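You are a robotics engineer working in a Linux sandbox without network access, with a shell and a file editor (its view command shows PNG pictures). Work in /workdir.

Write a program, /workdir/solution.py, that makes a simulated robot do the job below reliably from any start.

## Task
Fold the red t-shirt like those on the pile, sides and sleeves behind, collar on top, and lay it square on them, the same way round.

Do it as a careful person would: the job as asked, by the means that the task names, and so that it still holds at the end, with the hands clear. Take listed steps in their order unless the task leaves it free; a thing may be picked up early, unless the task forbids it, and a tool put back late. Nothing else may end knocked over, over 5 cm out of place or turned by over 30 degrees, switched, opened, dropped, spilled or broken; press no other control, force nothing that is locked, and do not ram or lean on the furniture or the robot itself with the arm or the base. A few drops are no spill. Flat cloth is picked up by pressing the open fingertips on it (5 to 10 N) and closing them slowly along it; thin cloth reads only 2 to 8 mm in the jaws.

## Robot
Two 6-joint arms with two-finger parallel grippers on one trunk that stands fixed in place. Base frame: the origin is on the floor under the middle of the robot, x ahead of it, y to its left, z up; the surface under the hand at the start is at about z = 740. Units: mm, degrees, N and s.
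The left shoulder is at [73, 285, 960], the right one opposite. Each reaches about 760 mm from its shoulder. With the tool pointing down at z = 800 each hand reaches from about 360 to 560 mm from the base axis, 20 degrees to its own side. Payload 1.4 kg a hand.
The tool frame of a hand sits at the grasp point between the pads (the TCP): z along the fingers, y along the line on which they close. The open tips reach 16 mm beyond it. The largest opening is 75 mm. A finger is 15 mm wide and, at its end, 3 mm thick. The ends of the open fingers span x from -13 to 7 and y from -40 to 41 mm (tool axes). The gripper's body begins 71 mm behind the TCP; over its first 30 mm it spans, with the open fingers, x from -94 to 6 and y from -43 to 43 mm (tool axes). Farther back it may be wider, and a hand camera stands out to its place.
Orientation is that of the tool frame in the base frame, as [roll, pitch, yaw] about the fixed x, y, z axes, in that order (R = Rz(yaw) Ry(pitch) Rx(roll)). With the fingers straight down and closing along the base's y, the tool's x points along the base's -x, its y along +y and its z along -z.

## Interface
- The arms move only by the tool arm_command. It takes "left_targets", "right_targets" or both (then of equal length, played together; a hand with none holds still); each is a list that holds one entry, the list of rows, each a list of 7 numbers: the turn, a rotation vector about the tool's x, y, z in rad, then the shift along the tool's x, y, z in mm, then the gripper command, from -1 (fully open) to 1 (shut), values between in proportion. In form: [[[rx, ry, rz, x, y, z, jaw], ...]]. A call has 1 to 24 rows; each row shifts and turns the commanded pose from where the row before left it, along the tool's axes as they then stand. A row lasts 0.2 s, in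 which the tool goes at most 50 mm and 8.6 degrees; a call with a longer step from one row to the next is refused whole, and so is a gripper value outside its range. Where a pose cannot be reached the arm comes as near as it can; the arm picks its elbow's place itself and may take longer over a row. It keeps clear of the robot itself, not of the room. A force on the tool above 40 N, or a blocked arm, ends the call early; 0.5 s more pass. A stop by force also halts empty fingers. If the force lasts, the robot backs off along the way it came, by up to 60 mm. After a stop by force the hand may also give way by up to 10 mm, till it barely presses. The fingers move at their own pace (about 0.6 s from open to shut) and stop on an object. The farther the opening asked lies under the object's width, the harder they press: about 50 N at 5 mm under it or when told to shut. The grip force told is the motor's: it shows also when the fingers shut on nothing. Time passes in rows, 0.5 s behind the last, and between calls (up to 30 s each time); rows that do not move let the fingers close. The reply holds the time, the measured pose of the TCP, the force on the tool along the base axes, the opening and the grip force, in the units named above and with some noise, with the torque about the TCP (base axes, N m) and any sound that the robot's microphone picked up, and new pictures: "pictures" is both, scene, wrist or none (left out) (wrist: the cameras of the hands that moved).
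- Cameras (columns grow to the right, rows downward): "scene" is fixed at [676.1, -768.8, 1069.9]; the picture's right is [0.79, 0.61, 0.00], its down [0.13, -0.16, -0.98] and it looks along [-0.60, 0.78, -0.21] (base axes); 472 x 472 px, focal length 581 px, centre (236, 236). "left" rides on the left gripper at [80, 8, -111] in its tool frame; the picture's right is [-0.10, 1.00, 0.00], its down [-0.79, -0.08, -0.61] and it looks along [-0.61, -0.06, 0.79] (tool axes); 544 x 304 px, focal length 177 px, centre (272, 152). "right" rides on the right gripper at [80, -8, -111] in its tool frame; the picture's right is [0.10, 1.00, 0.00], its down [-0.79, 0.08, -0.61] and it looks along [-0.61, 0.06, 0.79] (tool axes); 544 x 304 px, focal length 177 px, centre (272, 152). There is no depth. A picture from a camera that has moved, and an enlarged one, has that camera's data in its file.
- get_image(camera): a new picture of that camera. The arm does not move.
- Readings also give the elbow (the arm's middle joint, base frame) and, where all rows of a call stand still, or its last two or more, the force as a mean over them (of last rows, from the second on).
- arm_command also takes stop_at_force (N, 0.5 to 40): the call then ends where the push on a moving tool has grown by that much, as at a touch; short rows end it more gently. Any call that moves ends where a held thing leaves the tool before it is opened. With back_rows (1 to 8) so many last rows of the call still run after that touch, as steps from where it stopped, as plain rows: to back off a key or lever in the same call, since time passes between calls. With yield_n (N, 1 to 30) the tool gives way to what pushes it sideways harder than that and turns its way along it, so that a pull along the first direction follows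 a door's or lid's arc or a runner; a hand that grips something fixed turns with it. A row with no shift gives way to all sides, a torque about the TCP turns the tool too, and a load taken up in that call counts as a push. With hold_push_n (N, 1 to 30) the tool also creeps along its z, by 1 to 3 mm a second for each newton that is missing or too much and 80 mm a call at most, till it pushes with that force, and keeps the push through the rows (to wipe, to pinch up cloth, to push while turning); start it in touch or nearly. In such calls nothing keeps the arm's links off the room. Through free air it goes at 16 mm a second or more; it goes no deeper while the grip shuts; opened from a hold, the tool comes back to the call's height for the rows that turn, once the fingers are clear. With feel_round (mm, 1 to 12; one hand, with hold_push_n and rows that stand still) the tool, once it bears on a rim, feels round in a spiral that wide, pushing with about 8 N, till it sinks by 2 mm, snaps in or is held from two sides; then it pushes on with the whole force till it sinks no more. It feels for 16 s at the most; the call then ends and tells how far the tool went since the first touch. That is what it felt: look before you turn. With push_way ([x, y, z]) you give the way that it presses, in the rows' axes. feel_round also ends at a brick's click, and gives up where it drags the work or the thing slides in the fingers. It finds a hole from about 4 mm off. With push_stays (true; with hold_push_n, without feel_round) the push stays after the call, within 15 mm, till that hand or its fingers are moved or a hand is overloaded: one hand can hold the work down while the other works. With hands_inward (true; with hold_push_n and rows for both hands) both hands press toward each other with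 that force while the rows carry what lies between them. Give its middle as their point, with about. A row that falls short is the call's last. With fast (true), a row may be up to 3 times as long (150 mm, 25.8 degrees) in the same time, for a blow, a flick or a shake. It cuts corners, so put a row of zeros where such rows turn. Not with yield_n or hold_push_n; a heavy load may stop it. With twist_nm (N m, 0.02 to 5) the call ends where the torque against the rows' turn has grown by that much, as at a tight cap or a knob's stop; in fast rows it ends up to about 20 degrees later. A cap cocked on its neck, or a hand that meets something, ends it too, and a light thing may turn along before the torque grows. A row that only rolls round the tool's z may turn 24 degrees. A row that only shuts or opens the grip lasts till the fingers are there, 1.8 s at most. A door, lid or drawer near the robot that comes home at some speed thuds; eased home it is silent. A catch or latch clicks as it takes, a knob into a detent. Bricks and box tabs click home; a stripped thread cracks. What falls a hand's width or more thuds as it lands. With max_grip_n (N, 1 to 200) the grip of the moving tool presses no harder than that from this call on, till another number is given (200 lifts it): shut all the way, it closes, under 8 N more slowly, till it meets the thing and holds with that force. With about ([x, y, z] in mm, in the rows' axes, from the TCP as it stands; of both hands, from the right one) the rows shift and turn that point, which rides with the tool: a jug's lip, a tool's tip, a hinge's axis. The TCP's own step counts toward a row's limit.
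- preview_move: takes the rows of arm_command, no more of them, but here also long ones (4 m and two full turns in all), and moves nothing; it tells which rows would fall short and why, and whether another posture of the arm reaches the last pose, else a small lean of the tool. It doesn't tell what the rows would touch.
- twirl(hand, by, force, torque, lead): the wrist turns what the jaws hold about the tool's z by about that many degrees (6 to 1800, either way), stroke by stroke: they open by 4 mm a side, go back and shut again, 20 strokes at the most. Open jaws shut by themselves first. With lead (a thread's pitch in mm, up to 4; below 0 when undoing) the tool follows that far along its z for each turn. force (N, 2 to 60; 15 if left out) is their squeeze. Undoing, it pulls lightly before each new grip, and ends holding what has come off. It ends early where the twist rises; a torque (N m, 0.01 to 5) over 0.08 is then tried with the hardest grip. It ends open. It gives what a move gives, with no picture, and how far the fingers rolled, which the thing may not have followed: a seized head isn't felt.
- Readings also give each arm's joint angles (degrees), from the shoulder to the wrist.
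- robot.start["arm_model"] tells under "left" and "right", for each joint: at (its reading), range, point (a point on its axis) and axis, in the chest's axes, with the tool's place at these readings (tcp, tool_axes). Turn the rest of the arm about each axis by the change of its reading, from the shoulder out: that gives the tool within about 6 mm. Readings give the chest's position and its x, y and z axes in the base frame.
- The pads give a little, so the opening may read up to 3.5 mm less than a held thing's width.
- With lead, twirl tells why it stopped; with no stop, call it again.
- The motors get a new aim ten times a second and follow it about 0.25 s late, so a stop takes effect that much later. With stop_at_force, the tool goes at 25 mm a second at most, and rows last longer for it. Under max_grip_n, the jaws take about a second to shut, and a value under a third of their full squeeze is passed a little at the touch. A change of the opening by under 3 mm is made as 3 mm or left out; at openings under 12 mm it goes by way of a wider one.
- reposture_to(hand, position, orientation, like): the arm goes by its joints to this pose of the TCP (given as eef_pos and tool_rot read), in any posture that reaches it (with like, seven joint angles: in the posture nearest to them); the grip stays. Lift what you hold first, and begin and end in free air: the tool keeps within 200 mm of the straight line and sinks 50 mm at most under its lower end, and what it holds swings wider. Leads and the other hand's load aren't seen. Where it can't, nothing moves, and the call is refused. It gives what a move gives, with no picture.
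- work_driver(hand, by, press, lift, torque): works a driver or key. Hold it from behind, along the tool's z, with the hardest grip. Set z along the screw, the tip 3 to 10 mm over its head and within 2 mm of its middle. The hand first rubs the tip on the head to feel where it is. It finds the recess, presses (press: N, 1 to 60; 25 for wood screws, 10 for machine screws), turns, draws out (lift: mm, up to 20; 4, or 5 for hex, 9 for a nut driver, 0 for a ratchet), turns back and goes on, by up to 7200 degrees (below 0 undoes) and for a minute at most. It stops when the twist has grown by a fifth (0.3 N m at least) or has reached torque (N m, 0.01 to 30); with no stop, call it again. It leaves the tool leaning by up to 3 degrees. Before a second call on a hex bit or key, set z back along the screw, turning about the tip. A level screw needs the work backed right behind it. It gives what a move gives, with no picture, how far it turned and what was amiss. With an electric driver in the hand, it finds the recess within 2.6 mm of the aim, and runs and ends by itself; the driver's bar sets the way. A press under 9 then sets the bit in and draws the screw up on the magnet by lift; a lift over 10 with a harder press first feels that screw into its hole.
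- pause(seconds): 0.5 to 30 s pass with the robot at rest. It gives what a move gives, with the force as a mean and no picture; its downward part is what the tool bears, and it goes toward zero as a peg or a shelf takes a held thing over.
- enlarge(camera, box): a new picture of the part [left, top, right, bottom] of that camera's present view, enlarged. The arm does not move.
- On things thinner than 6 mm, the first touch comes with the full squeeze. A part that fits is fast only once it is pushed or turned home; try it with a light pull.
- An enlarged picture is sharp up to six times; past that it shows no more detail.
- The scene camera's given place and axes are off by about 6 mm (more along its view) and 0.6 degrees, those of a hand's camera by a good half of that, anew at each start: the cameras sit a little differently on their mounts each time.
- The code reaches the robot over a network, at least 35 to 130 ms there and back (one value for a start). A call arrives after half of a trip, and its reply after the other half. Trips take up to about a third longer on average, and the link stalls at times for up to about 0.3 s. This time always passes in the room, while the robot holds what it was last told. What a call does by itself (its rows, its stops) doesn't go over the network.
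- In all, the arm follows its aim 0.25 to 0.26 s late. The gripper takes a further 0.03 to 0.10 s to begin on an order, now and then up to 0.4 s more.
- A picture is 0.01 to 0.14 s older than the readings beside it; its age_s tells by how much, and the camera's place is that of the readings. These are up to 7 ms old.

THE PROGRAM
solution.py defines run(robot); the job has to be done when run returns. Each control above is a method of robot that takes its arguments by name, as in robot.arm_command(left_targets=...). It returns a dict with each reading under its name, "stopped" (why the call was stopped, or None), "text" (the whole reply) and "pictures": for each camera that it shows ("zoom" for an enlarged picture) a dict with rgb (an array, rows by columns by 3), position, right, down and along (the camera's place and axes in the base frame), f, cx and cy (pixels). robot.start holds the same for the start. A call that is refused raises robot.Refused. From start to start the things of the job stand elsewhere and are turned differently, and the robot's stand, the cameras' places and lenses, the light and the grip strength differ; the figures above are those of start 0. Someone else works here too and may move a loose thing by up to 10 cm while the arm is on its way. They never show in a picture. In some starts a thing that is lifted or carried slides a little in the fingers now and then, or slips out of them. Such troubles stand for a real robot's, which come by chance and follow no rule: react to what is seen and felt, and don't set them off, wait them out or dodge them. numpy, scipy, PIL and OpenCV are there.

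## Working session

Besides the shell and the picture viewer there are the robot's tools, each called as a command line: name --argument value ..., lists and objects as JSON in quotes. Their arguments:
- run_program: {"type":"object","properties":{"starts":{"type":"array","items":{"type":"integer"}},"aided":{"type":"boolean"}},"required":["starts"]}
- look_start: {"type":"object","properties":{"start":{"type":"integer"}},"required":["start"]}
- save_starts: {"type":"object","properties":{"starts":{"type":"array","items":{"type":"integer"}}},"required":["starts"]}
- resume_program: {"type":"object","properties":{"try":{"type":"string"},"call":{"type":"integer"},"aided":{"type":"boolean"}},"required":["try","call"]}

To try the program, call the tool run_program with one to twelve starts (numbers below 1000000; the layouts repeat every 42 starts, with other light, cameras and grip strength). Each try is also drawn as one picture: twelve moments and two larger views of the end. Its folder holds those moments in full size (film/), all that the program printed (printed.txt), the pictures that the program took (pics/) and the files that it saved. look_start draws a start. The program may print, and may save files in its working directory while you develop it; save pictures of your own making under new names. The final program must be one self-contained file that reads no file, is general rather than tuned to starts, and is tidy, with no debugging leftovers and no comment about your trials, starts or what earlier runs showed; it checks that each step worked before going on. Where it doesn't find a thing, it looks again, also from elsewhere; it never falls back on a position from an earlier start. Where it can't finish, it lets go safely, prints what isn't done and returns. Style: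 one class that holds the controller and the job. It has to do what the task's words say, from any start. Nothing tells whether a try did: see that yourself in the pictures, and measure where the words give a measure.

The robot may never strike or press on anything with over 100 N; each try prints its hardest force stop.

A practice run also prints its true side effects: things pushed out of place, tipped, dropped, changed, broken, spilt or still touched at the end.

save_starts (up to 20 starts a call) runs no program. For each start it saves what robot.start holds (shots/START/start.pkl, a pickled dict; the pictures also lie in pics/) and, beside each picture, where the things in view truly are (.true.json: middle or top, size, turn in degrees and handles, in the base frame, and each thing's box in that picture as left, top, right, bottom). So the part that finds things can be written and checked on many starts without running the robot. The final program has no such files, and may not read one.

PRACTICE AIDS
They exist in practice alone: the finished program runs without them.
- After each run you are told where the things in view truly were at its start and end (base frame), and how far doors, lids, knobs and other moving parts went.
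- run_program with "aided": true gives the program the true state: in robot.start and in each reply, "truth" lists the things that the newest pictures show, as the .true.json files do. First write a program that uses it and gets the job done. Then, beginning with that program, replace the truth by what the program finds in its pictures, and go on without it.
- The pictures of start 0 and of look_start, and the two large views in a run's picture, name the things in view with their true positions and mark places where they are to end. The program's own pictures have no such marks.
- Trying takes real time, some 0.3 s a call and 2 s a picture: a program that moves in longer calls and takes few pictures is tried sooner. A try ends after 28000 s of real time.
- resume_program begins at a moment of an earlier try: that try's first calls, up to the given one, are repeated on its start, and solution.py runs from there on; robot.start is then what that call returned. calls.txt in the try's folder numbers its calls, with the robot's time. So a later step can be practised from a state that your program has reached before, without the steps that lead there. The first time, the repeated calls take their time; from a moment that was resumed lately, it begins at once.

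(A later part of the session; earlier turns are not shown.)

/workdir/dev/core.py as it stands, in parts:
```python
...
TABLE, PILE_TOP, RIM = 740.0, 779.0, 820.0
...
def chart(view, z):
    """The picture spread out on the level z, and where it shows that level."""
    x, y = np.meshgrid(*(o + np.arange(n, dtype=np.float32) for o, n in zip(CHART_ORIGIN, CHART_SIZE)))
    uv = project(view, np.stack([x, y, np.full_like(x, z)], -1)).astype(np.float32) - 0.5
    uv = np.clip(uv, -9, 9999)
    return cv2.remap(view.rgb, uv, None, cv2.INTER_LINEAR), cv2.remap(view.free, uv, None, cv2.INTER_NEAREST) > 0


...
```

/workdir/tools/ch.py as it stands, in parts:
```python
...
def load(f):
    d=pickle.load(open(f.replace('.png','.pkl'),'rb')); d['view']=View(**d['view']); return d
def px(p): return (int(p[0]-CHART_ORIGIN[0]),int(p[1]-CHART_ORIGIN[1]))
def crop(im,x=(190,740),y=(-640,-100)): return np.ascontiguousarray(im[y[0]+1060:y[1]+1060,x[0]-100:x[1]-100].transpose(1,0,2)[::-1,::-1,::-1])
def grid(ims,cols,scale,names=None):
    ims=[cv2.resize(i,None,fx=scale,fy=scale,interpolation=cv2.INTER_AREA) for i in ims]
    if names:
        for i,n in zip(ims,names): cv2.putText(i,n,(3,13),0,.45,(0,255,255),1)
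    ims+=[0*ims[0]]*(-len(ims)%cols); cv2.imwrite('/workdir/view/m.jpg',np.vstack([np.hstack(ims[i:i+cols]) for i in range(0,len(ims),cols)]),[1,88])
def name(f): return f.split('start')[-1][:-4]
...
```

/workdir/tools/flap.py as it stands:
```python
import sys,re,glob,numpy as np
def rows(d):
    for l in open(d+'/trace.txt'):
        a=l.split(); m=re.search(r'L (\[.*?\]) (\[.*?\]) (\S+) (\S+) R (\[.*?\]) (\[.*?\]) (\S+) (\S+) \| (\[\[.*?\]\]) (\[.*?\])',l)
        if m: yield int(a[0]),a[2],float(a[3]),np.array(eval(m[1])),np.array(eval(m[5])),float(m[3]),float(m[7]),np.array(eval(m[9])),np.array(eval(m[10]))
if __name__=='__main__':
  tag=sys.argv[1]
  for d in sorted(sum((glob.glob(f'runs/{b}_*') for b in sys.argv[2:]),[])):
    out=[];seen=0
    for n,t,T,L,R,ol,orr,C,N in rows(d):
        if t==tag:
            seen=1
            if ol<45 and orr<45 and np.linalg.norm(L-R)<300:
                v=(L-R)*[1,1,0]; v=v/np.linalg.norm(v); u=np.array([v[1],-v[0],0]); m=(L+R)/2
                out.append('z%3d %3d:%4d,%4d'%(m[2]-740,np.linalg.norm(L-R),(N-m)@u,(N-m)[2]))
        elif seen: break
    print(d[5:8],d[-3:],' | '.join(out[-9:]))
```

```bash
cd /workdir; for b in 022 023; do for d in runs/${b}_start*; do echo "== $d"; grep -E "^[0-9]+ (first|shake|flat) " $d/log.txt | cut -c1-200; done; done
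```

```text
== runs/022_start157
157 first neck [4, 6] 34.3 misfit 0.31 [[414, 105, 6], [123, 104, 6], [106, -199, 7], [104, 239, 5], [3, 3, 2]]
168 shake pinch l [59, 130, 24] slide [  5.  -0. -11.] r 553 t 5.0 3.0 48.9
176 shake pinch r [58, -131, 20] slide [  4.   1. -15.] r 372 t 8.2 3.8 10.0
190 shake open l [65, 103, 23] slide [ -1. -17.  -7.] r 578 t 2.8 59.8 0.1
193 shake open r [2, -157, 20] slide [ -7. -16. -14.] r 366 t 2.8 59.7 0.2
203 flat neck [1, -1] 20.4 misfit 1.11 [[433, 145, 2], [408, -164, 2], [88, -212, 13], [106, 232, 4], [2, -2, 2]]
203 flat collar 0.16
== runs/022_start158
148 first neck [6, 5] 31.9 misfit 0.31 [[420, 128, 13], [163, 102, 19], [105, -198, 1], [103, 245, 6], [3, 5, 2]]
162 shake pinch l [60, 131, 27] slide [  2.   1. -12.] r 554 t 8.8 3.0 55.4
166 shake pinch r [59, -134, 21] slide [  2.   3. -15.] r 375 t 4.3 3.3 57.7
180 shake open l [69, 120, 20] slide [ -3. -20.  -3.] r 563 t 2.7 59.6 0.0
183 shake open r [13, -143, 19] slide [-10. -16. -13.] r 358 t 2.8 59.9 0.2
192 flat neck [-3, -10] 17.4 misfit 1.22 [[421, 163, 2], [409, -145, 13], [92, -192, 3], [96, 249, 11], [1, 13, 2]]
192 flat collar 0.38
== runs/022_start159
167 first neck [-1, 2] 31.4 misfit 0.40 [[418, 128, 5], [120, 106, 18], [120, -203, 9], [102, 239, 10], [3, 4, 2]]
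177 shake pinch l [59, 130, 24] slide [  0.   1. -12.] r 566 t 5.1 3.0 51.6
182 shake pinch r [59, -133, 20] slide [  3.   2. -13.] r 375 t 4.2 3.3 60.1
194 shake down [(np.float64(753.0), [-1.5, 2.4, 2.2]), (np.float64(748.0), [-1.3, 0.4, 4.8])]
196 shake opened [(np.float64(753.0), [1.3, -1.0, 2.7]), (np.float64(747.0), [3.7, 0.3, 8.3])]
205 flat neck [-7, -2] 17.8 misfit 0.83 [[428, 158, 2], [419, -151, 7], [95, -213, 3], [82, 244, 4], [4, 2, 2]]
205 flat collar 0.15
== runs/022_start160
151 first neck [-48, -8] 24.2 misfit 1.62 [[125, 284, 10], [-29, 3, 4], [181, -180, 4], [436, 184, 1], [209, 65, 2]]
== runs/022_start161
154 first neck [-6, 1] 36.5 misfit 0.34 [[423, 100, 7], [146, 105, 16], [111, -196, 1], [101, 241, 6], [1, 2, 3]]
164 shake pinch l [59, 130, 25] slide [ 5. -2. -8.] r 596 t 4.7 2.9 44.6
169 shake pinch r [60, -131, 22] slide [  1.   1. -16.] r 388 t 4.2 3.3 58.7
183 shake open l [81, 101, 19] slide [ -2. -17.  -1.] r 618 t 2.8 60.1 0.1
186 shake open r [2, -157, 17] slide [ -8. -23.  -7.] r 390 t 2.7 59.6 0.0
195 flat neck [-8, 4] 17.0 misfit 0.86 [[425, 147, 2], [412, -159, 11], [93, -181, 6], [108, 231, 1], [-1, 3, 2]]
195 flat collar 0.17
== runs/022_start162
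156 first neck [-5, -3] 35.2 misfit 0.44 [[429, 108, 2], [138, 109, 17], [110, -199, 5], [111, 239, 1], [1, 6, 2]]
166 shake pinch l [60, 131, 25] slide [  2.  -1. -11.] r 562 t 4.4 3.5 51.4
174 shake pinch r [59, -132, 22] slide [ -1.   3. -15.] r 374 t 8.5 4.3 38.6
187 shake down [(np.float64(755.0), [-0.6, 0.6, 3.0]), (np.float64(747.0), [0.2, 0.1, 5.1])]
189 shake opened [(np.float64(755.0), [0.4, 0.8, 3.6]), (np.float64(746.0), [2.5, -0.1, 6.6])]
198 flat neck [-11, -3] 18.8 misfit 1.11 [[431, 148, 2], [406, -160, 8], [90, -202, 4], [119, 177, 1], [3, -1, 2]]
198 flat collar 0.16
== runs/022_start163
156 first neck [4, 4] 33.1 misfit 0.50 [[413, 115, 14], [113, 105, 15], [102, -185, 1], [122, 217, 4], [0, 4, 2]]
166 shake pinch l [59, 130, 25] slide [ -1.   0. -13.] r 555 t 4.6 2.9 51.4
170 shake pinch r [59, -131, 23] slide [  4.  -0. -19.] r 373 t 4.0 3.5 51.3
185 shake open l [64, 106, 21] slide [ -4. -18.  -8.] r 578 t 2.8 60.3 0.7
187 shake open r [2, -165, 19] slide [ -4. -16. -14.] r 373 t 2.8 59.6 0.1
196 flat neck [5, -3] 15.5 misfit 1.16 [[414, 162, 2], [408, -150, 12], [97, -207, 4], [89, 248, 1], [3, 7, 2]]
196 flat collar 0.50
== runs/022_start164
157 first neck [-10, -1] 34.2 misfit 0.42 [[432, 106, 14], [147, 105, 17], [124, -201, 5], [102, 242, 8], [5, 3, 2]]
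167 shake pinch l [59, 130, 26] slide [  2.   2. -11.] r 578 t 4.7 3.0 41.9
172 shake pinch r [60, -132, 19] slide [  1.   3. -12.] r 378 t 4.4 3.5 50.9
186 shake open l [78, 106, 24] slide [ -3. -19.  -8.] r 596 t 2.8 60.2 0.1
189 shake open r [12, -154, 19] slide [ -9. -18. -12.] r 375 t 2.9 60.4 0.3
198 flat neck [-8, -2] 18.4 misfit 1.09 [[428, 149, 2], [416, -159, 4], [90, -203, 4], [99, 198, 5], [2, 2, 2]]
198 flat collar 0.18
== runs/022_start165
150 first neck [-1, 7] 33.7 misfit 0.42 [[418, 113, 2], [128, 104, 13], [109, -204, 4], [102, 236, 7], [1, 2, 2]]
164 shake pinch l [60, 131, 25] slide [  5.   1. -14.] r 553 t 8.6 3.6 52.3
167 shake pinch r [60, -132, 21] slide [  3.   0. -17.] r 369 t 3.8 3.4 51.3
180 shake down [(np.float64(754.0), [0.6, 0.3, 3.1]), (np.float64(747.0), [-0.9, 0.5, 4.8])]
182 shake opened [(np.float64(753.0), [1.4, -0.3, 2.8]), (np.float64(745.0), [3.3, -0.3, 6.7])]
191 flat neck [-5, -7] 19.2 misfit 1.13 [[429, 144, 2], [391, -143, 4], [73, -185, 7], [113, 222, 1], [-1, 1, 2]]
191 flat collar 0.15
== runs/022_start166
152 first neck [-5, -9] 35.7 misfit 0.33 [[422, 96, 9], [136, 104, 16], [90, -185, 7], [105, 247, 5], [2, 7, 2]]
163 shake pinch l [59, 133, 23] slide [  3.  -2. -10.] r 566 t 4.9 3.3 49.6
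167 shake pinch r [61, -132, 19] slide [ -0.   1. -14.] r 382 t 4.0 3.3 50.0
182 shake open l [89, 131, 17] slide [ -0. -17.  -3.] r 561 t 2.8 59.4 0.1
184 shake open r [18, -129, 18] slide [ -9. -18. -13.] r 358 t 2.8 60.3 0.6
193 flat neck [-6, 1] 17.8 misfit 1.19 [[423, 144, 2], [406, -159, 12], [95, -208, 3], [99, 239, 11], [0, 2, 2]]
193 flat collar 0.16
== runs/022_start167
159 first neck [0, 4] 29.9 misfit 0.27 [[429, 134, 3], [129, 105, 16], [117, -202, 10], [105, 245, 5], [5, 4, 2]]
169 shake pinch l [57, 132, 24] slide [ -1.   6. -15.] r 557 t 5.0 3.1 51.2
173 shake pinch r [62, -133, 21] slide [  1.  -1. -14.] r 373 t 3.7 3.9 51.0
186 shake down [(np.float64(752.0), [1.1, -0.5, 1.1]), (np.float64(748.0), [0.3, 0.4, 3.9])]
188 shake opened [(np.float64(749.0), [0.5, 1.7, 2.0]), (np.float64(747.0), [1.3, 1.6, 6.4])]
197 flat neck [-4, 4] 14.8 misfit 0.68 [[401, 156, 1], [414, -153, 11], [103, -191, 5], [85, 244, 11], [1, 5, 2]]
197 flat collar 0.14
== runs/022_start168
152 first neck [5, 13] 29.6 misfit 0.26 [[424, 134, 4], [126, 103, 14], [119, -203, 8], [102, 243, 5], [3, 3, 2]]
162 shake pinch l [59, 129, 25] slide [  1.  -1. -12.] r 549 t 4.7 3.1 38.7
166 shake pinch r [60, -134, 20] slide [  1.   1. -15.] r 368 t 4.2 4.0 50.3
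180 shake open l [65, 114, 17] slide [  2. -18.  -3.] r 564 t 2.8 59.4 0.0
183 shake open r [18, -150, 19] slide [ -9. -17. -13.] r 357 t 2.7 60.3 0.6
192 flat neck [-5, -1] 18.1 misfit 0.97 [[426, 149, 2], [412, -159, 13], [81, -207, 11], [111, 216, 1], [-2, 2, 2]]
192 flat collar 0.15
== runs/023_start169
148 first neck [0, 9] 31.1 misfit 0.48 [[414, 139, 6], [119, 107, 14], [125, -192, 4], [115, 228, 6], [3, 3, 2]]
158 shake pinch l [59, 132, 25] slide [  2.   1. -13.] r 551 t 5.0 2.8 59.7
168 shake pinch r [60, -133, 21] slide [  2.   4. -14.] r 368 t 9.4 4.4 7.9
183 shake open l [67, 109, 21] slide [ -3. -21.  -6.] r 573 t 3.0 60.4 0.1
186 shake open r [15, -157, 18] slide [ -8. -15. -11.] r 364 t 2.9 59.8 0.3
195 flat neck [6, 0] 16.6 misfit 0.86 [[420, 155, 2], [411, -155, 13], [130, -188, 3], [78, 215, 1], [1, 3, 2]]
195 flat collar 0.53
== runs/023_start170
157 first neck [1, 12] 32.3 misfit 0.31 [[431, 108, 4], [147, 105, 20], [117, -207, 3], [103, 239, 2], [4, 0, 2]]
168 shake pinch l [60, 131, 24] slide [  2.  -1. -11.] r 549 t 4.8 3.4 55.0
172 shake pinch r [61, -134, 21] slide [  1.   1. -15.] r 368 t 4.1 4.2 37.9
186 shake open l [78, 121, 18] slide [  1. -18.  -3.] r 555 t 2.8 59.4 0.1
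189 shake open r [22, -143, 19] slide [ -9. -14. -12.] r 354 t 2.8 59.4 0.0
198 flat neck [-8, -1] 17.8 misfit 1.02 [[421, 141, 2], [417, -150, 9], [107, -186, 9], [85, 244, 6], [5, -2, 2]]
198 flat collar 0.19
== runs/023_start171
173 first neck [0, -7] 34.2 misfit 0.28 [[425, 104, 12], [154, 103, 17], [96, -200, 5], [102, 245, 6], [2, 5, 2]]
184 shake pinch l [59, 132, 24] slide [ 2.  1. -9.] r 579 t 4.6 3.0 42.7
188 shake pinch r [60, -132, 20] slide [  3.   2. -15.] r 389 t 4.0 3.5 51.3
203 shake open l [68, 113, 23] slide [ -5. -22.  -6.] r 596 t 2.8 60.2 0.0
206 shake open r [2, -148, 18] slide [ -8. -18. -11.] r 376 t 2.8 59.9 0.6
215 flat neck [-9, 15] 13.3 misfit 1.51 [[416, 150, 3], [414, -159, 13], [101, -216, 3], [75, 233, 6], [5, -16, 2]]
215 flat collar 0.15
223 shake pinch l [59, 132, 24] slide [ 2.  1. -9.] r 589 t 4.4 2.7 54.2
227 shake pinch r [59, -130, 20] slide [  0.   1. -13.] r 343 t 3.8 3.0 54.2
242 shake open l [67, 127, 18] slide [  1. -18.  -1.] r 594 t 2.8 59.9 0.1
245 shake open r [95, -140, 17] slide [ -8. -18. -10.] r 375 t 2.8 60.2 0.8
254 flat neck [4, -25] 29.2 misfit 1.02 [[422, 145, 12], [404, -163, 2], [113, -202, 13], [90, 230, 21], [-1, 0, 2]]
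254 flat collar 0.14
== runs/023_start172
156 first neck [2, 7] 30.1 misfit 0.20 [[426, 121, 8], [133, 101, 16], [113, -193, 7], [101, 241, 3], [0, 2, 2]]
165 shake pinch l [60, 131, 25] slide [ -1.  -1. -13.] r 554 t 4.7 3.8 56.1
169 shake pinch r [61, -133, 20] slide [  1.   1. -15.] r 371 t 4.2 3.5 50.5
184 shake open l [68, 117, 21] slide [ -3. -19.  -8.] r 566 t 2.8 59.5 0.1
186 shake open r [21, -148, 19] slide [-11. -17. -13.] r 361 t 2.7 60.2 0.1
195 flat neck [-7, -5] 17.4 misfit 0.89 [[422, 163, 2], [413, -149, 11], [105, -190, 8], [87, 245, 2], [-2, 5, 2]]
195 flat collar 0.13
== runs/023_start173
154 first neck [-6, -1] 34.1 misfit 0.44 [[423, 118, 2], [145, 103, 18], [120, -207, 9], [102, 241, 8], [5, 2, 2]]
166 shake pinch l [60, 131, 25] slide [ -0.   3. -10.] r 588 t 4.9 3.3 57.5
170 shake pinch r [61, -133, 19] slide [  2.   1. -13.] r 387 t 3.6 3.6 57.1
185 shake open l [75, 106, 21] slide [ -1. -14.  -5.] r 609 t 2.8 60.0 0.2
188 shake open r [8, -152, 16] slide [ -9. -16.  -8.] r 381 t 2.8 59.4 0.1
198 flat neck [-2, 2] 16.7 misfit 1.86 [[413, 159, 2], [410, -149, 12], [101, -207, 11], [126, 211, 1], [9, 11, 3]]
198 flat collar 0.80
210 shake pinch l [61, 134, 24] slide [ 2.  4. -7.] r 608 t 6.3 3.3 47.2
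214 shake pinch r [60, -131, 18] slide [  2.  -0. -11.] r 370 t 4.2 3.0 57.6
230 shake open l [65, 132, 21] slide [ -2. -20.  -5.] r 610 t 2.8 60.0 0.6
232 shake open r [75, -134, 17] slide [-10. -15.  -8.] r 381 t 2.8 59.4 0.1
242 flat neck [17, 33] 13.3 misfit 1.99 [[389, 163, 2], [411, -148, 7], [105, -232, 15], [78, 203, 5], [2, -17, 2]]
242 flat collar 0.18
== runs/023_start174
154 first neck [-2, 4] 33.2 misfit 0.47 [[419, 124, 7], [146, 106, 18], [114, -201, 3], [105, 235, 8], [1, 3, 2]]
164 shake pinch l [60, 130, 25] slide [ -1.   0. -13.] r 563 t 4.4 3.0 50.2
176 shake pinch r [59, -133, 23] slide [  2.   2. -17.] r 374 t 12.8 6.5 5.8
192 shake open l [70, 105, 16] slide [  1. -18.  -2.] r 585 t 2.8 59.5 0.1
194 shake open r [5, -159, 18] slide [-13. -19.  -8.] r 370 t 2.8 59.8 0.0
204 flat neck [-7, -4] 18.5 misfit 1.10 [[422, 143, 2], [411, -164, 12], [121, -202, 1], [111, 212, 1], [-1, 3, 2]]
204 flat collar 0.19
== runs/023_start175
157 first neck [2, 0] 35.1 misfit 0.30 [[430, 106, 3], [167, 100, 25], [107, -202, 6], [103, 243, 3], [7, 4, 2]]
166 shake pinch l [58, 132, 24] slide [ 2.  3. -8.] r 558 t 4.8 2.6 58.8
171 shake pinch r [60, -133, 20] slide [  1.   1. -16.] r 379 t 4.3 3.6 59.1
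185 shake open l [73, 110, 18] slide [  0. -21.   0.] r 576 t 2.7 59.7 0.1
188 shake open r [0, -148, 18] slide [-10. -16. -12.] r 363 t 2.8 60.1 0.5
197 flat neck [-7, -1] 17.8 misfit 1.18 [[428, 155, 2], [413, -162, 12], [115, -191, 4], [108, 227, 1], [2, -1, 2]]
197 flat collar 0.17
== runs/023_start176
160 first neck [-1, 1] 32.0 misfit 0.47 [[428, 124, 4], [155, 108, 23], [118, -199, 3], [104, 236, 4], [3, 2, 2]]
170 shake pinch l [61, 133, 21] slide [  2.   1. -11.] r 573 t 4.5 2.9 59.6
179 shake pinch r [61, -133, 23] slide [  3.   5. -17.] r 382 t 8.4 3.5 59.6
193 shake open l [66, 108, 23] slide [ -4. -17. -13.] r 596 t 2.8 60.2 0.6
196 shake open r [7, -155, 17] slide [-10. -15.  -8.] r 375 t 2.9 60.2 0.6
206 flat neck [9, 3] 15.8 misfit 1.59 [[411, 151, 2], [408, -150, 13], [89, -215, 4], [70, 191, 5], [12, 1, 1]]
206 flat collar 0.49
219 shake pinch l [61, 134, 25] slide [  2.   0. -15.] r 597 t 8.4 3.4 59.7
224 shake pinch r [58, -133, 20] slide [  4.   3. -13.] r 368 t 4.2 3.7 40.1
239 shake open l [50, 137, 18] slide [ -3. -22.  -6.] r 593 t 2.8 60.0 0.0
242 shake open r [68, -135, 14] slide [ -8. -14.  -7.] r 376 t 2.9 59.8 0.1
252 flat neck [-4, -7] 20.0 misfit 1.59 [[408, 157, 2], [407, -146, 10], [91, -212, 8], [72, 199, 1], [1, 5, 2]]
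252 flat collar 0.90
== runs/023_start177
157 first neck [5, 10] 31.2 misfit 0.43 [[416, 120, 12], [115, 106, 15], [125, -203, 8], [103, 206, 24], [1, 4, 2]]
171 shake pinch l [61, 131, 23] slide [  3.   0. -12.] r 554 t 8.6 3.3 50.4
175 shake pinch r [59, -133, 21] slide [  1.   3. -15.] r 373 t 4.2 3.3 42.5
190 shake open l [60, 99, 18] slide [ -1. -18.  -4.] r 587 t 2.9 60.5 0.1
193 shake open r [6, -164, 19] slide [ -9. -18. -12.] r 370 t 2.8 60.3 0.2
201 flat neck [-9, 1] 17.3 misfit 1.17 [[411, 138, 10], [417, -152, 10], [105, -210, 10], [101, 226, 3], [1, 0, 2]]
201 flat collar 0.17
== runs/023_start178
156 first neck [-2, 4] 32.6 misfit 0.36 [[426, 115, 7], [142, 108, 18], [107, -202, 6], [106, 243, 1], [2, 6, 2]]
166 shake pinch l [60, 130, 26] slide [  2.  -0. -14.] r 557 t 4.7 3.1 54.2
176 shake pinch r [60, -131, 21] slide [  2.   2. -18.] r 371 t 10.2 3.6 56.7
191 shake open l [79, 120, 24] slide [ -5. -18. -10.] r 564 t 2.8 59.8 0.0
193 shake open r [20, -141, 18] slide [ -7. -15. -13.] r 358 t 2.8 59.5 0.5
202 flat neck [-6, -4] 16.6 misfit 1.37 [[426, 148, 2], [389, -146, 2], [103, -205, 5], [87, 247, 1], [0, 5, 2]]
202 flat collar 0.17
== runs/023_start179
150 first neck [-1, -9] 34.0 misfit 0.28 [[426, 126, 2], [152, 103, 27], [100, -196, 4], [103, 241, 5], [0, 3, 2]]
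159 shake pinch l [58, 131, 24] slide [  2.   1. -13.] r 594 t 5.0 3.0 42.1
168 shake pinch r [61, -134, 20] slide [  2.   4. -13.] r 397 t 8.4 3.5 46.8
183 shake open l [70, 114, 22] slide [ -1. -17.  -9.] r 608 t 2.8 59.5 0.0
186 shake open r [4, -144, 16] slide [-12. -19.  -7.] r 381 t 2.8 60.0 0.1
195 flat neck [7, 2] 18.0 misfit 1.64 [[414, 153, 2], [409, -159, 5], [69, -208, 10], [82, 194, 10], [2, 3, 2]]
195 flat collar 0.68
204 shake pinch l [60, 130, 25] slide [  0.  -1. -13.] r 611 t 5.0 2.5 60.0
208 shake pinch r [60, -131, 19] slide [  3.   2. -12.] r 375 t 3.8 3.8 52.3
223 shake open l [56, 132, 21] slide [  1. -19.  -7.] r 609 t 2.8 59.5 0.0
225 shake open r [68, -137, 18] slide [-13. -18.  -8.] r 385 t 2.8 59.8 0.0
234 flat neck [-10, -4] 19.9 misfit 1.66 [[408, 166, 7], [404, -158, 2], [79, -217, 10], [76, 197, 10], [1, -1, 2]]
234 flat collar 0.56
== runs/023_start180
155 first neck [2, 3] 35.2 misfit 0.29 [[426, 94, 2], [151, 105, 18], [117, -201, 3], [106, 245, 5], [2, 6, 2]]
165 shake pinch l [59, 131, 25] slide [  0.   1. -14.] r 555 t 4.8 3.2 54.0
169 shake pinch r [60, -131, 21] slide [  2.   1. -17.] r 374 t 4.2 3.5 54.6
184 shake open l [94, 134, 21] slide [ -4. -18. -10.] r 545 t 2.8 60.0 0.0
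186 shake open r [20, -124, 17] slide [ -9. -15. -14.] r 348 t 2.8 60.5 0.1
196 flat neck [-4, -4] 16.7 misfit 1.18 [[418, 150, 2], [406, -149, 12], [88, -196, 2], [108, 207, 1], [0, 10, 2]]
196 flat collar 0.17
```

```bash
cd /workdir; python3 tools/flap.py shake 022 023 | cut -c1-200; python3 tools/ch.py 4 0.75 runs/023_start{169,173,176,179,170,172,175,180}/2[12]_first.pkl 2>/dev/null; ls runs/023_start{169,173,176,179}/ | grep -E "first|flat" | grep pkl | tr '\n' ' '
```

```text
022 157 z  9 258: -60,  -4 | z 19 262: -56, -11 | z396 263: -36, -49 | z379 272: -32, -42 | z 62 270: -39, -33 | z 21 267: -36, -18
022 158 z 10 260: -57,  -5 | z 17 264: -52, -10 | z397 265: -29, -47 | z378 271: -31, -44 | z 65 267: -34, -41 | z 19 270: -47, -14
022 159 z  9 262: -57,   0 | z 20 266: -53,  -9 | z392 263: -40, -42 | z382 268: -38, -43 | z 66 263: -35, -38 | z 18 269: -41, -12 | z 10 266: -47,  -5
022 160 
022 161 z 11 258: -56,   1 | z 20 257: -57,  -7 | z396 260: -22, -55 | z377 265: -24, -54 | z 71 263: -35, -43 | z 18 269: -40, -15
022 162 z 10 258: -58,  -5 | z 20 259: -56, -15 | z397 262: -36, -44 | z376 267: -28, -47 | z 65 269: -43, -33 | z 20 270: -48, -18 | z 11 267: -52,  -9
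022 163 z  8 264: -63,  -5 | z 21 265: -60, -15 | z394 263: -29, -51 | z376 273: -31, -46 | z 67 258: -31, -26 | z 20 279: -50, -15
022 164 z 10 258: -57,  -5 | z 22 257: -54, -19 | z394 266: -34, -41 | z378 269: -29, -43 | z 64 266: -33, -39 | z 21 267: -44, -16
022 165 z  8 260: -64,  -3 | z 18 265: -59, -15 | z394 263: -30, -47 | z378 270: -25, -44 | z 65 264: -41, -40 | z 21 267: -52, -19 | z 10 265: -56,  -8
022 166 z  9 260: -53,  -5 | z 20 262: -51, -14 | z394 263: -41, -32 | z381 267: -36, -37 | z 67 265: -42, -35 | z 18 269: -50, -10
022 167 z  7 266: -61,  -4 | z 20 266: -58, -17 | z394 268: -17, -57 | z378 269: -19, -55 | z 67 266: -35, -49 | z 18 270: -54, -16 | z 10 269: -56,  -8
022 168 z  9 263: -61,  -6 | z 19 268: -55, -14 | z397 263: -37, -48 | z376 270: -37, -43 | z 69 269: -35, -41 | z 17 267: -49, -14
023 169 z  9 261: -62,  -4 | z 21 265: -59, -14 | z394 268: -33, -52 | z376 269: -26, -54 | z 65 267: -41, -40 | z 19 270: -51, -11
023 170 z  9 263: -56,  -4 | z 20 263: -54, -13 | z395 266: -36, -45 | z379 268: -26, -50 | z 68 266: -43, -35 | z 18 269: -50, -15
023 171 z 10 264: -55,  -5 | z 22 264: -53, -15 | z395 264: -30, -41 | z375 268: -23, -45 | z 67 267: -44, -31 | z 20 268: -49, -16
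023 172 z  8 265: -64,  -5 | z 19 268: -60, -16 | z395 265: -35, -47 | z377 270: -33, -49 | z 67 266: -44, -42 | z 20 270: -55, -18
023 173 z 10 264: -57,   0 | z 20 266: -54, -11 | z 42 255: -53, -30 | z396 266: -39, -40 | z377 267: -25, -51 | z 69 271: -42, -31 | z 18 266: -50, -11
023 174 z  9 265: -64,  -6 | z 21 262: -61, -18 | z394 263: -35, -48 | z376 269: -25, -52 | z 69 266: -40, -43 | z 17 272: -52, -15
023 175 z 10 264: -59,  -2 | z 19 264: -54, -12 | z396 266: -37, -48 | z378 269: -31, -49 | z 68 269: -37, -33 | z 18 267: -47, -12
023 176 z  8 263: -62,  -6 | z 21 262: -61, -19 | z392 262: -34, -47 | z375 268: -29, -48 | z 66 264: -33, -34 | z 20 269: -39, -18
023 177 z  9 260: -60,  -4 | z 20 263: -58, -10 | z393 266: -34, -43 | z374 265: -25, -48 | z 69 265: -45, -38 | z 18 268: -50, -16
023 178 z  8 260: -60,  -4 | z 17 260: -59,  -9 | z396 264: -38, -38 | z375 267: -32, -39 | z 67 262: -42, -33 | z 21 267: -51, -14
023 179 z  9 263: -62,  -1 | z 13 263: -61,  -6 | z 39 254: -62, -31 | z401 272: -48, -31 | z375 269: -40, -43 | z 66 271: -38, -38 | z 19 266: -51, -13
023 180 z  7 263: -63,   1 | z 20 262: -57, -11 | z393 265: -36, -34 | z377 267: -31, -43 | z 67 267: -45, -27 | z 19 269: -52, -10
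21_first.pkl 22_flat.pkl 22_first.pkl 23_flat.pkl 24_flat.pkl 22_first.pkl 23_flat.pkl 24_flat.pkl 21_first.pkl 22_flat.pkl 23_flat.pkl 
```

```bash
cd /workdir; python3 - <<'E'
import sys,glob; sys.path[:0]=['tools','dev']
from ch import *
ims=[];names=[]
for s in (169,173,176,179):
    fs=sorted(glob.glob(f'runs/023_start{s}/*_first.pkl'))+sorted(glob.glob(f'runs/023_start{s}/*_flat.pkl'))
    fs=(fs+fs[-1:])[:3]
    for f in fs:
        d=load(f); rgb=chart(d['view'],TABLE+4)[0]; T=d['things'].get('shirt')
        rgb=np.uint8(np.clip(rgb*1.25,0,255))
        for c in T['own_corners']+[T['neck']]: cv2.circle(rgb,px(np.array(c)+d['off']),3,(0,255,0),1)
        ims.append(crop(rgb,(170,500),(-680,-120))); names.append(name(f))
grid(ims,3,0.85,names)
E
```

```text
(no output)
```

View /workdir/view/m.jpg

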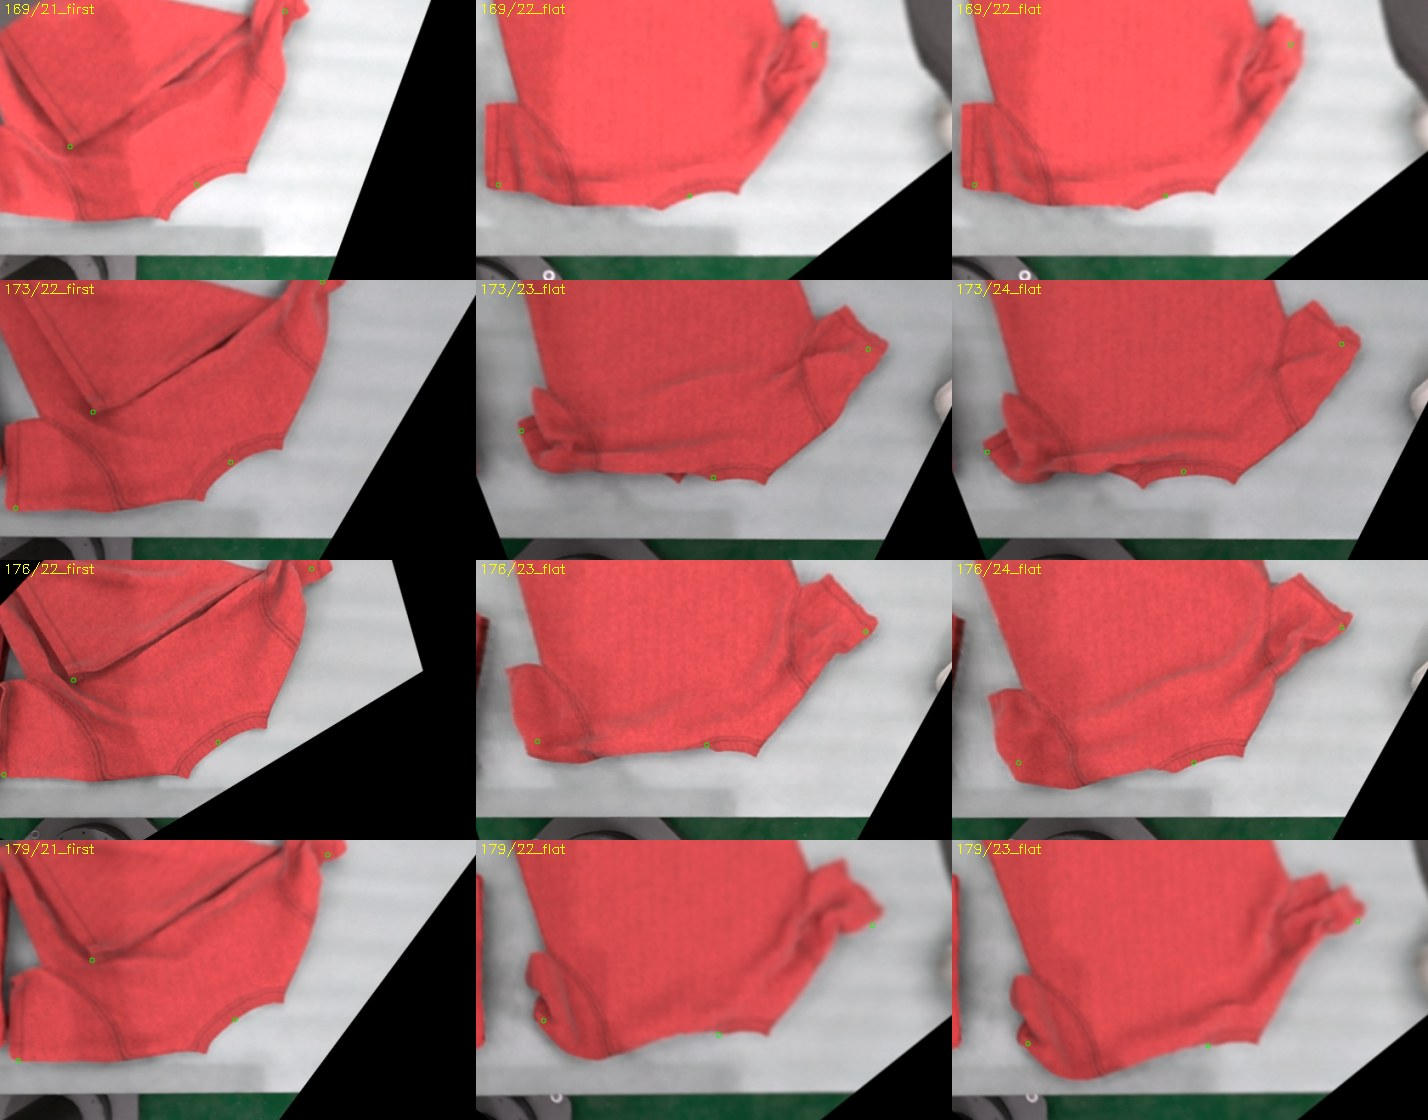

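```bash
cd /workdir; ls dev; for b in 015 016 017 018 019 020 021; do d=$(ls -d runs/${b}_* | head -1); echo "=== $b $(ls -d runs/${b}_* | wc -l)"; grep -n -iE "shake" -A 7 $d/solution.py | grep -E "carry|take_top|PLAN|def shake" | cut -c1-260 | head -12; done; for c in dev/core1[5-9].py dev/core2[01].py; do echo "== $c"; grep -A 7 "def shake_out" $c | cut -c1-170 | tail -6; done
```

```text
__pycache__
base.py
core.py
core15.py
core16.py
core17.py
core18.py
core22.py
core23.py
dry.py
exp13.py
exp14.py
exp15.py
exp16.py
exp17.py
exp18.py
exp22.py
exp23.py
fake.py
lab.py
lab16.py
lab17.py
lab18.py
=== 015 12
=== 016 12
=== 017 12
=== 018 12
5-PLAN={145:(1,0,80,92,'E',20,(62,0,62),50,25),146:(2,1,86,92,'E',12,(62,0,62),30,50),147:(3,1,80,95,'E',20,(62,8,68),50,0),
37:    def shake_out(s,neck,goal):
38-        s.take_top(neck,132.,37.,83.)
39-        s.carry((neck,105,TABLE+130,0),(goal,200,TABLE+400,3),step=36)
40:        s.carry((goal,420,TABLE+372,4),gently=True); w=SHAKE[s.SH]
41-        s.carry((goal,414,TABLE+322,4),(goal,218,TABLE+172,4),(goal,w[0][0]+5,TABLE+w[0][1],4),step=33)
42-        s.carry(*[(goal,u+5,TABLE+z,4) for u,z in w[1:]],step=18)
=== 019 1
=== 020 1
=== 021 1
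== dev/core15.py
== dev/core16.py
        held = self.take_top(neck, {"left": 132.0, "right": -132.0})
        drop = LENGTH - held - 20
        self.carry([(neck, held + 45, TABLE + 130, 0), (goal, 200, TABLE + drop + 70, 3)], step=36)
        self.carry([(goal, 425, TABLE + drop + 42, 4)], gently=True)
        self.note("hangs")
        self.carry([(goal, 415, TABLE + drop - 8, 4), (goal, 218, TABLE + 0.52 * drop, 4),
== dev/core17.py
        self.take_top(neck, 132.0, 37.0, 83.0)
        self.carry((neck, 105, TABLE + 130, 0), (goal, 200, TABLE + 400, 3), step=36)
        self.carry((goal, 425, TABLE + 372, 4), gently=True)
        self.carry((goal, 415, TABLE + 322, 4), (goal, 218, TABLE + 172, 4), (goal, 85, TABLE + 46, 4),
                   (goal, 60, TABLE + 20, 4), step=33)
        self.let_go({hand: -30 * heading(goal.angle) for hand in SIDE}, 36.0, 6)
== dev/core18.py
        self.take_top(neck, 132.0, 37.0, 83.0)
        self.carry((neck, 105, TABLE + 130, 0), (goal, 200, TABLE + 400, 3), step=36)
        self.carry((goal, 425, TABLE + 372, 4), gently=True)
        self.carry((goal, 415, TABLE + 322, 4), (goal, 218, TABLE + 172, 4), (goal, 85, TABLE + 46, 4),
                   (goal, 60, TABLE + 20, 4), step=33)
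        self.let_go({hand: -30 * heading(goal.angle) for hand in SIDE}, 36.0, 6)
== dev/core2[01].pygrep: dev/core2[01].py: No such file or directory
```

```bash
cd /workdir; for b in 018 019 020 021; do for d in runs/${b}_start*; do echo "$d $(head -1 $d/log.txt | cut -c1-70) | $(grep -E "^[0-9]+ flat " $d/log.txt | sed -E 's/\[\[.*//; s/flat //' | tr '\n' ';' | cut -c1-200)"; done; done
```

```text
runs/018_start145 0 cal (1, 0, 80, 92, 'E', 20, (62, 0, 62), 50, 25) | 198 neck [0, 7] 17.3 misfit 1.00 ;198 collar 0.15;
runs/018_start146 0 cal (2, 1, 86, 92, 'E', 12, (62, 0, 62), 30, 50) | 186 neck [-7, 9] 16.9 misfit 1.13 ;186 collar 0.17;
runs/018_start147 0 cal (3, 1, 80, 95, 'E', 20, (62, 8, 68), 50, 0) | 190 neck [-4, 3] 17.0 misfit 0.81 ;190 collar 0.16;
runs/018_start148 0 cal (1, 1, 86, 95, 'E', 28, (62, 8, 72), 50, 25) | 196 neck [-1, 2] 17.7 misfit 1.40 ;196 collar 0.75;233 neck [-30, 5] 18.9 misfit 0.97 ;233 collar 0.18;
runs/018_start149 0 cal (2, 0, 80, 92, 'E', 12, (62, -8, 60), 60, 0) | 188 neck [-10, 1] 17.6 misfit 0.81 ;188 collar 0.18;
runs/018_start150 0 cal (3, 1, 80, 92, 'E', 20, (66, -4, 66), 30, 50) | 200 neck [31, 10] 14.2 misfit 2.00 ;200 collar 0.49;236 neck [15, 4] 14.0 misfit 1.79 ;236 collar 0.49;
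runs/018_start151 0 cal (1, 1, 80, 95, 'E', 12, (66, 4, 56), 50, 25) | 197 neck [-4, 1] 16.1 misfit 0.95 ;197 collar 0.17;
runs/018_start152 0 cal (2, 0, 86, 95, 'E', 20, (62, 0, 62), 60, 0) | 190 neck [-10, 1] 16.5 misfit 1.13 ;190 collar 0.17;
runs/018_start153 0 cal (3, 1, 86, 92, 'E', 5, (62, 0, 50), 40, 25) | 194 neck [30, 24] 10.5 misfit 1.96 ;194 collar 0.16;235 neck [13, 6] 13.1 misfit 2.10 ;235 collar 0.21;
runs/018_start154 0 cal (1, 1, 80, 95, 'Z', 0, 0, 0, 0) | 185 neck [-3, 4] 16.9 misfit 0.69 ;185 collar 0.16;
runs/018_start155 0 cal (2, 1, 86, 92, 'Z', 0, 0, 0, 0) | 192 neck [34, 41] 8.5 misfit 2.24 ;192 collar 0.50;236 neck [-14, -35] 2.8 misfit 3.07 ;236 collar 1.13;
runs/018_start156 0 cal (3, 0, 80, 95, 'Z', 0, 0, 0, 0) | 189 neck [0, 1] 17.3 misfit 0.88 ;189 collar 0.20;
runs/019_start154  | 
runs/020_start156  | 
runs/021_start0 left y-240 yaw-60 z755 left hand would fall short: row 10, 11, 12, 13, | head: cannot open 'runs/019_start154/log.txt' for reading: No such file or directory
grep: runs/019_start154/log.txt: No such file or directory
head: cannot open 'runs/020_start156/log.txt' for reading: No such file or directory
grep: runs/020_start156/log.txt: No such file or directory
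```

```bash
cd /workdir; sed -n 1,60p dev/exp18.py | cut -c1-220; python3 tools/flap.py shake 018 | cut -c1-220; grep -E "shake (open|pinch)" runs/018_start1{50,53,55}/log.txt | cut -c1-140 | head -20
```

```text
import sys; sys.path.insert(0,'/workdir/dev')
from lab import *
SHAKE={1:((62,70),(72,20),(52,16)),2:((55,70),(85,20),(45,16)),3:((62,66),(60,18))}
#     shake sleeve hemhalf half  final hem_at second grip   open stroke
PLAN={145:(1,0,80,92,'E',20,(62,0,62),50,25),146:(2,1,86,92,'E',12,(62,0,62),30,50),147:(3,1,80,95,'E',20,(62,8,68),50,0),
      148:(1,1,86,95,'E',28,(62,8,72),50,25),149:(2,0,80,92,'E',12,(62,-8,60),60,0),150:(3,1,80,92,'E',20,(66,-4,66),30,50),
      151:(1,1,80,95,'E',12,(66,4,56),50,25),152:(2,0,86,95,'E',20,(62,0,62),60,0),153:(3,1,86,92,'E',5,(62,0,50),40,25),
      154:(1,1,80,95,'Z',0,0,0,0),155:(2,1,86,92,'Z',0,0,0,0),156:(3,0,80,95,'Z',0,0,0,0)}
AXIS=vec(.4,.92)
def cuff(patch,neck,side):
    u,v=np.meshgrid(np.arange(20.,250),np.arange(165.,280)); m=sample(patch,neck,u,side*v)>.5; P=np.c_[u[m],v[m]]
    if len(P)<600: return None
    d=P@AXIS; e=np.percentile(d,97); q=P[(d>e-30)&(d<e-8)].mean(0); return q+(e-17-q@AXIS)*AXIS
class Exp(Lab):
    def job(s):
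        s.plan=PLAN[s.no]; s.say(s.plan); s.SH,s.SL,s.HH,core.STRIP_HALF,s.FIN,s.HEM_AT,s.G2,s.OP,s.ST=s.plan; core.GRIP_ACROSS,core.GRIP_FROM,core.GRIP_TO=66.,8.,60.
        cr=core.crossing
        def crossing(e,d):
            t=cr(e,d); c=s.corners()[0]
            if np.linalg.norm(t-c)>45 and not s.dry: s.say('WRONG TIP',(t-c).round()); return c+8*UP
            return t
        core.crossing=crossing
        s.pile=s.find_pile(s.calibrate()+vec(50,0,0)); s.rest('left'); home=s.find_basket(BASKET_ZONE); basket=s.move_basket(home,ASIDE)
        s.take_from_basket(basket); s.catch_low_tip(); neck,patch=s.flatten(s.spread())
        for side in (-1,1):
            s.fold_hem(neck,side,s.HH)
            if s.SL: s.fold_side(neck,side,*cuff(patch,neck,side))
            else: s.tag='sleeve'; Lab.fold_side(s,neck,side,*sleeve_spot(patch,neck,side))
        neck=s.draw_near(s.find_strip(neck,420))
        if s.FIN=='E': s.transfer(*s.halve(neck))
        else: s.lay_on_pile(neck)
        s.inspect(); s.pat(); s.inspect()
    def hover_check(s,b): pass
    def find_strip(s,near,length):
        patch,_=s.survey(near,(-30,420),(-130,150)); neck,m=core.fit_edge(patch,top_edge(66,66),near); r,l=side_edges(patch,neck,[40,60,80,360,375]); mid=(l-r)/2
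        s.hem=spot(neck,400,mid[3:].mean(),TABLE); return Place(spot(neck,0,mid[:3].mean(),TABLE),neck.angle)
    def shake_out(s,neck,goal):
        s.take_top(neck,132.,37.,83.)
        s.carry((neck,105,TABLE+130,0),(goal,200,TABLE+400,3),step=36)
        s.carry((goal,420,TABLE+372,4),gently=True); w=SHAKE[s.SH]
        s.carry((goal,414,TABLE+322,4),(goal,218,TABLE+172,4),(goal,w[0][0]+5,TABLE+w[0][1],4),step=33)
        s.carry(*[(goal,u+5,TABLE+z,4) for u,z in w[1:]],step=18)
        s.let_go({h:-20*heading(goal.angle) for h in SIDE},36.,10)
    def flatten(s,neck):
        patch,up=s.survey(neck,(-30,220),(-220,220)); neck,m=core.fit_edge(patch,top_edge(110,238),neck); goal=s.place_for_shirt(256,20,268)
        if m>1.1: raise Setback('shoulders')
        for i in range(2):
            s.shake_out(neck,goal); patch,_=s.survey(goal,(-30,420),(-230,230)); neck,m=core.fit_edge(patch,body_outline(),goal); k=core.fit_edge(patch,top_edge(66,66),neck,15,6)[1]; s.say('collar %.2f'%k)
            if m<1.5 and k<.5 or i: return neck,patch
            neck=Place(spot(goal,12,-3,TABLE),goal.angle-2)
    def fold_side(s,neck,side,u,v):
        inward=-side*heading(neck.angle+90); yaw=neck.angle+side*18; axes=turn(heading(yaw),side*42)@tool(yaw,0)
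        s.pinch_firmly({'right':s.squarely('right',spot(neck,u,side*v,TABLE+6),neck.angle-side*23)},inward,38.)
        root=v-17; goal=spot(neck,u-14,side*(2*core.STRIP_HALF-root+18),TABLE+23+3*side)
        s.turn_over(goal,axes,.7*(root-core.STRIP_HALF))
        short=np.clip(2*(s.fold_edge(neck,side)-core.STRIP_HALF),0,60); s.travel({'right':[(goal+short*inward,axes)]},25)
        s.let_go({'right':35*inward},30.,12)
    def halve(s,neck):
        s.tag='halve'; edge=s.place_for_shirt(0,0,115).middle[1]; mid=vec(338,min(edge,-280),TABLE); Q=Place(mid,np.clip(angle_of(s.hem-mid),-8,14)); s.say('Q',Q.middle,'%.0f'%Q.angle,s.local(Q,neck.middle),'%.0f'%neck.a
        s.take_top(neck,66.,8.,60.); back=-120
018 145 z 10 259: -57,  -2 | z 21 264: -53, -11 | z397 262: -37, -42 | z376 270: -33, -40 | z 68 261: -41, -36 | z 18 269: -49, -12 | z 17 276: -56, -15 | z 82 283: -31, -80
018 146 z 10 264: -61,  -6 | z 22 265: -58, -18 | z393 262: -24, -56 | z378 270: -19, -57 | z 68 263: -36, -46 | z 19 271: -46, -17 | z 17 273: -56, -15 | z 83 279: -34, -81
018 147 z  9 264: -60,  -7 | z 16 263: -59, -11 | z393 261: -41, -43 | z376 267: -39, -42 | z 65 266: -48, -32 | z 22 267: -53, -18 | z 18 274: -71, -16 | z 84 275: -50, -82
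018 148 z 13 263: -56,  -9 | z 19 262: -57, -14 | z395 262: -33, -45 | z376 270: -36, -40 | z 68 265: -40, -40 | z 19 267: -50, -12 | z 18 271: -57, -12 | z 83 274: -36, -78
018 149 z  9 261: -61,  -4 | z 21 263: -58, -13 | z397 268: -43, -45 | z374 270: -33, -46 | z 70 262: -34, -49 | z 16 272: -49, -13 | z 16 271: -59, -14 | z 81 274: -36, -79
018 150 z  8 261: -60,  -6 | z 19 261: -60, -17 | z396 263: -27, -53 | z377 271: -23, -49 | z 61 267: -33, -45 | z 24 269: -25, -22 | z 23 271: -28, -21 | z 86 273:  -4, -84
018 151 z 10 262: -61,  -7 | z 20 263: -59, -15 | z393 258: -30, -57 | z377 270: -36, -46 | z 67 267: -36, -43 | z 18 267: -52, -16 | z 17 270: -61, -15 | z 83 271: -37, -81
018 152 z  9 266: -58,  -6 | z 22 264: -58, -17 | z396 266: -41, -44 | z379 270: -34, -42 | z 64 269: -40, -35 | z 19 268: -52, -17 | z 18 269: -61, -16 | z 83 270: -38, -81
018 153 z  9 262: -61,  -7 | z 20 265: -59, -17 | z395 263: -28, -57 | z378 269: -34, -50 | z 62 270: -32, -44 | z 23 269: -37, -21 | z 23 271: -40, -21 | z 86 273: -18, -84
018 154 z 10 260: -57,  -6 | z 22 262: -56, -16 | z394 263: -31, -48 | z377 271: -25, -47 | z 68 267: -38, -33 | z 19 269: -45, -16 | z 18 270: -61, -16 | z 84 275: -36, -82
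018 155 z  9 262: -60,  -6 | z 24 259: -60, -22 | z393 264: -22, -53 | z378 268: -21, -52 | z 66 267: -31, -45 | z 19 271: -27, -17 | z 19 271: -31, -17 | z 84 274:  -5, -82
018 156 z  9 262: -63,  -5 | z 15 264: -60, -12 | z393 259: -34, -54 | z378 268: -31, -48 | z 62 266: -39, -41 | z 23 271: -46, -20 | z 22 273: -65, -20 | z 86 275: -44, -84
runs/018_start150/log.txt:169 shake pinch l [61, 129, 24] slide [  1.  -0. -13.] r 559 t 4.0 2.8 52.7
runs/018_start150/log.txt:178 shake pinch r [60, -135, 22] slide [  2.   4. -17.] r 372 t 8.6 3.2 56.2
runs/018_start150/log.txt:210 shake pinch l [33, 120, 22] slide [  2.   1. -10.] r 590 t 3.6 3.2 45.7
runs/018_start150/log.txt:214 shake pinch r [52, -143, 19] slide [  3.   2. -12.] r 364 t 4.2 4.0 41.6
runs/018_start153/log.txt:163 shake pinch l [59, 133, 25] slide [  4.   2. -11.] r 559 t 4.2 2.9 56.1
runs/018_start153/log.txt:169 shake pinch r [60, -133, 22] slide [  1.   2. -17.] r 377 t 6.2 4.1 42.7
runs/018_start153/log.txt:207 shake pinch l [28, 108, 23] slide [ 3. -1. -9.] r 573 t 4.2 3.5 55.8
runs/018_start153/log.txt:210 shake pinch r [64, -153, 21] slide [ -1.  -1. -16.] r 355 t 3.8 3.5 55.8
runs/018_start155/log.txt:165 shake pinch l [60, 130, 24] slide [  2.  -1. -11.] r 557 t 4.3 3.4 48.9
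runs/018_start155/log.txt:169 shake pinch r [61, -134, 20] slide [  2.   2. -14.] r 372 t 4.0 3.4 47.8
runs/018_start155/log.txt:201 shake pinch l [24, 90, 26] slide [  3.  -4. -11.] r 584 t 4.5 2.3 41.6
runs/018_start155/log.txt:209 shake pinch r [70, -168, 21] slide [  2.  -0. -16.] r 361 t 8.2 4.2 55.1
```

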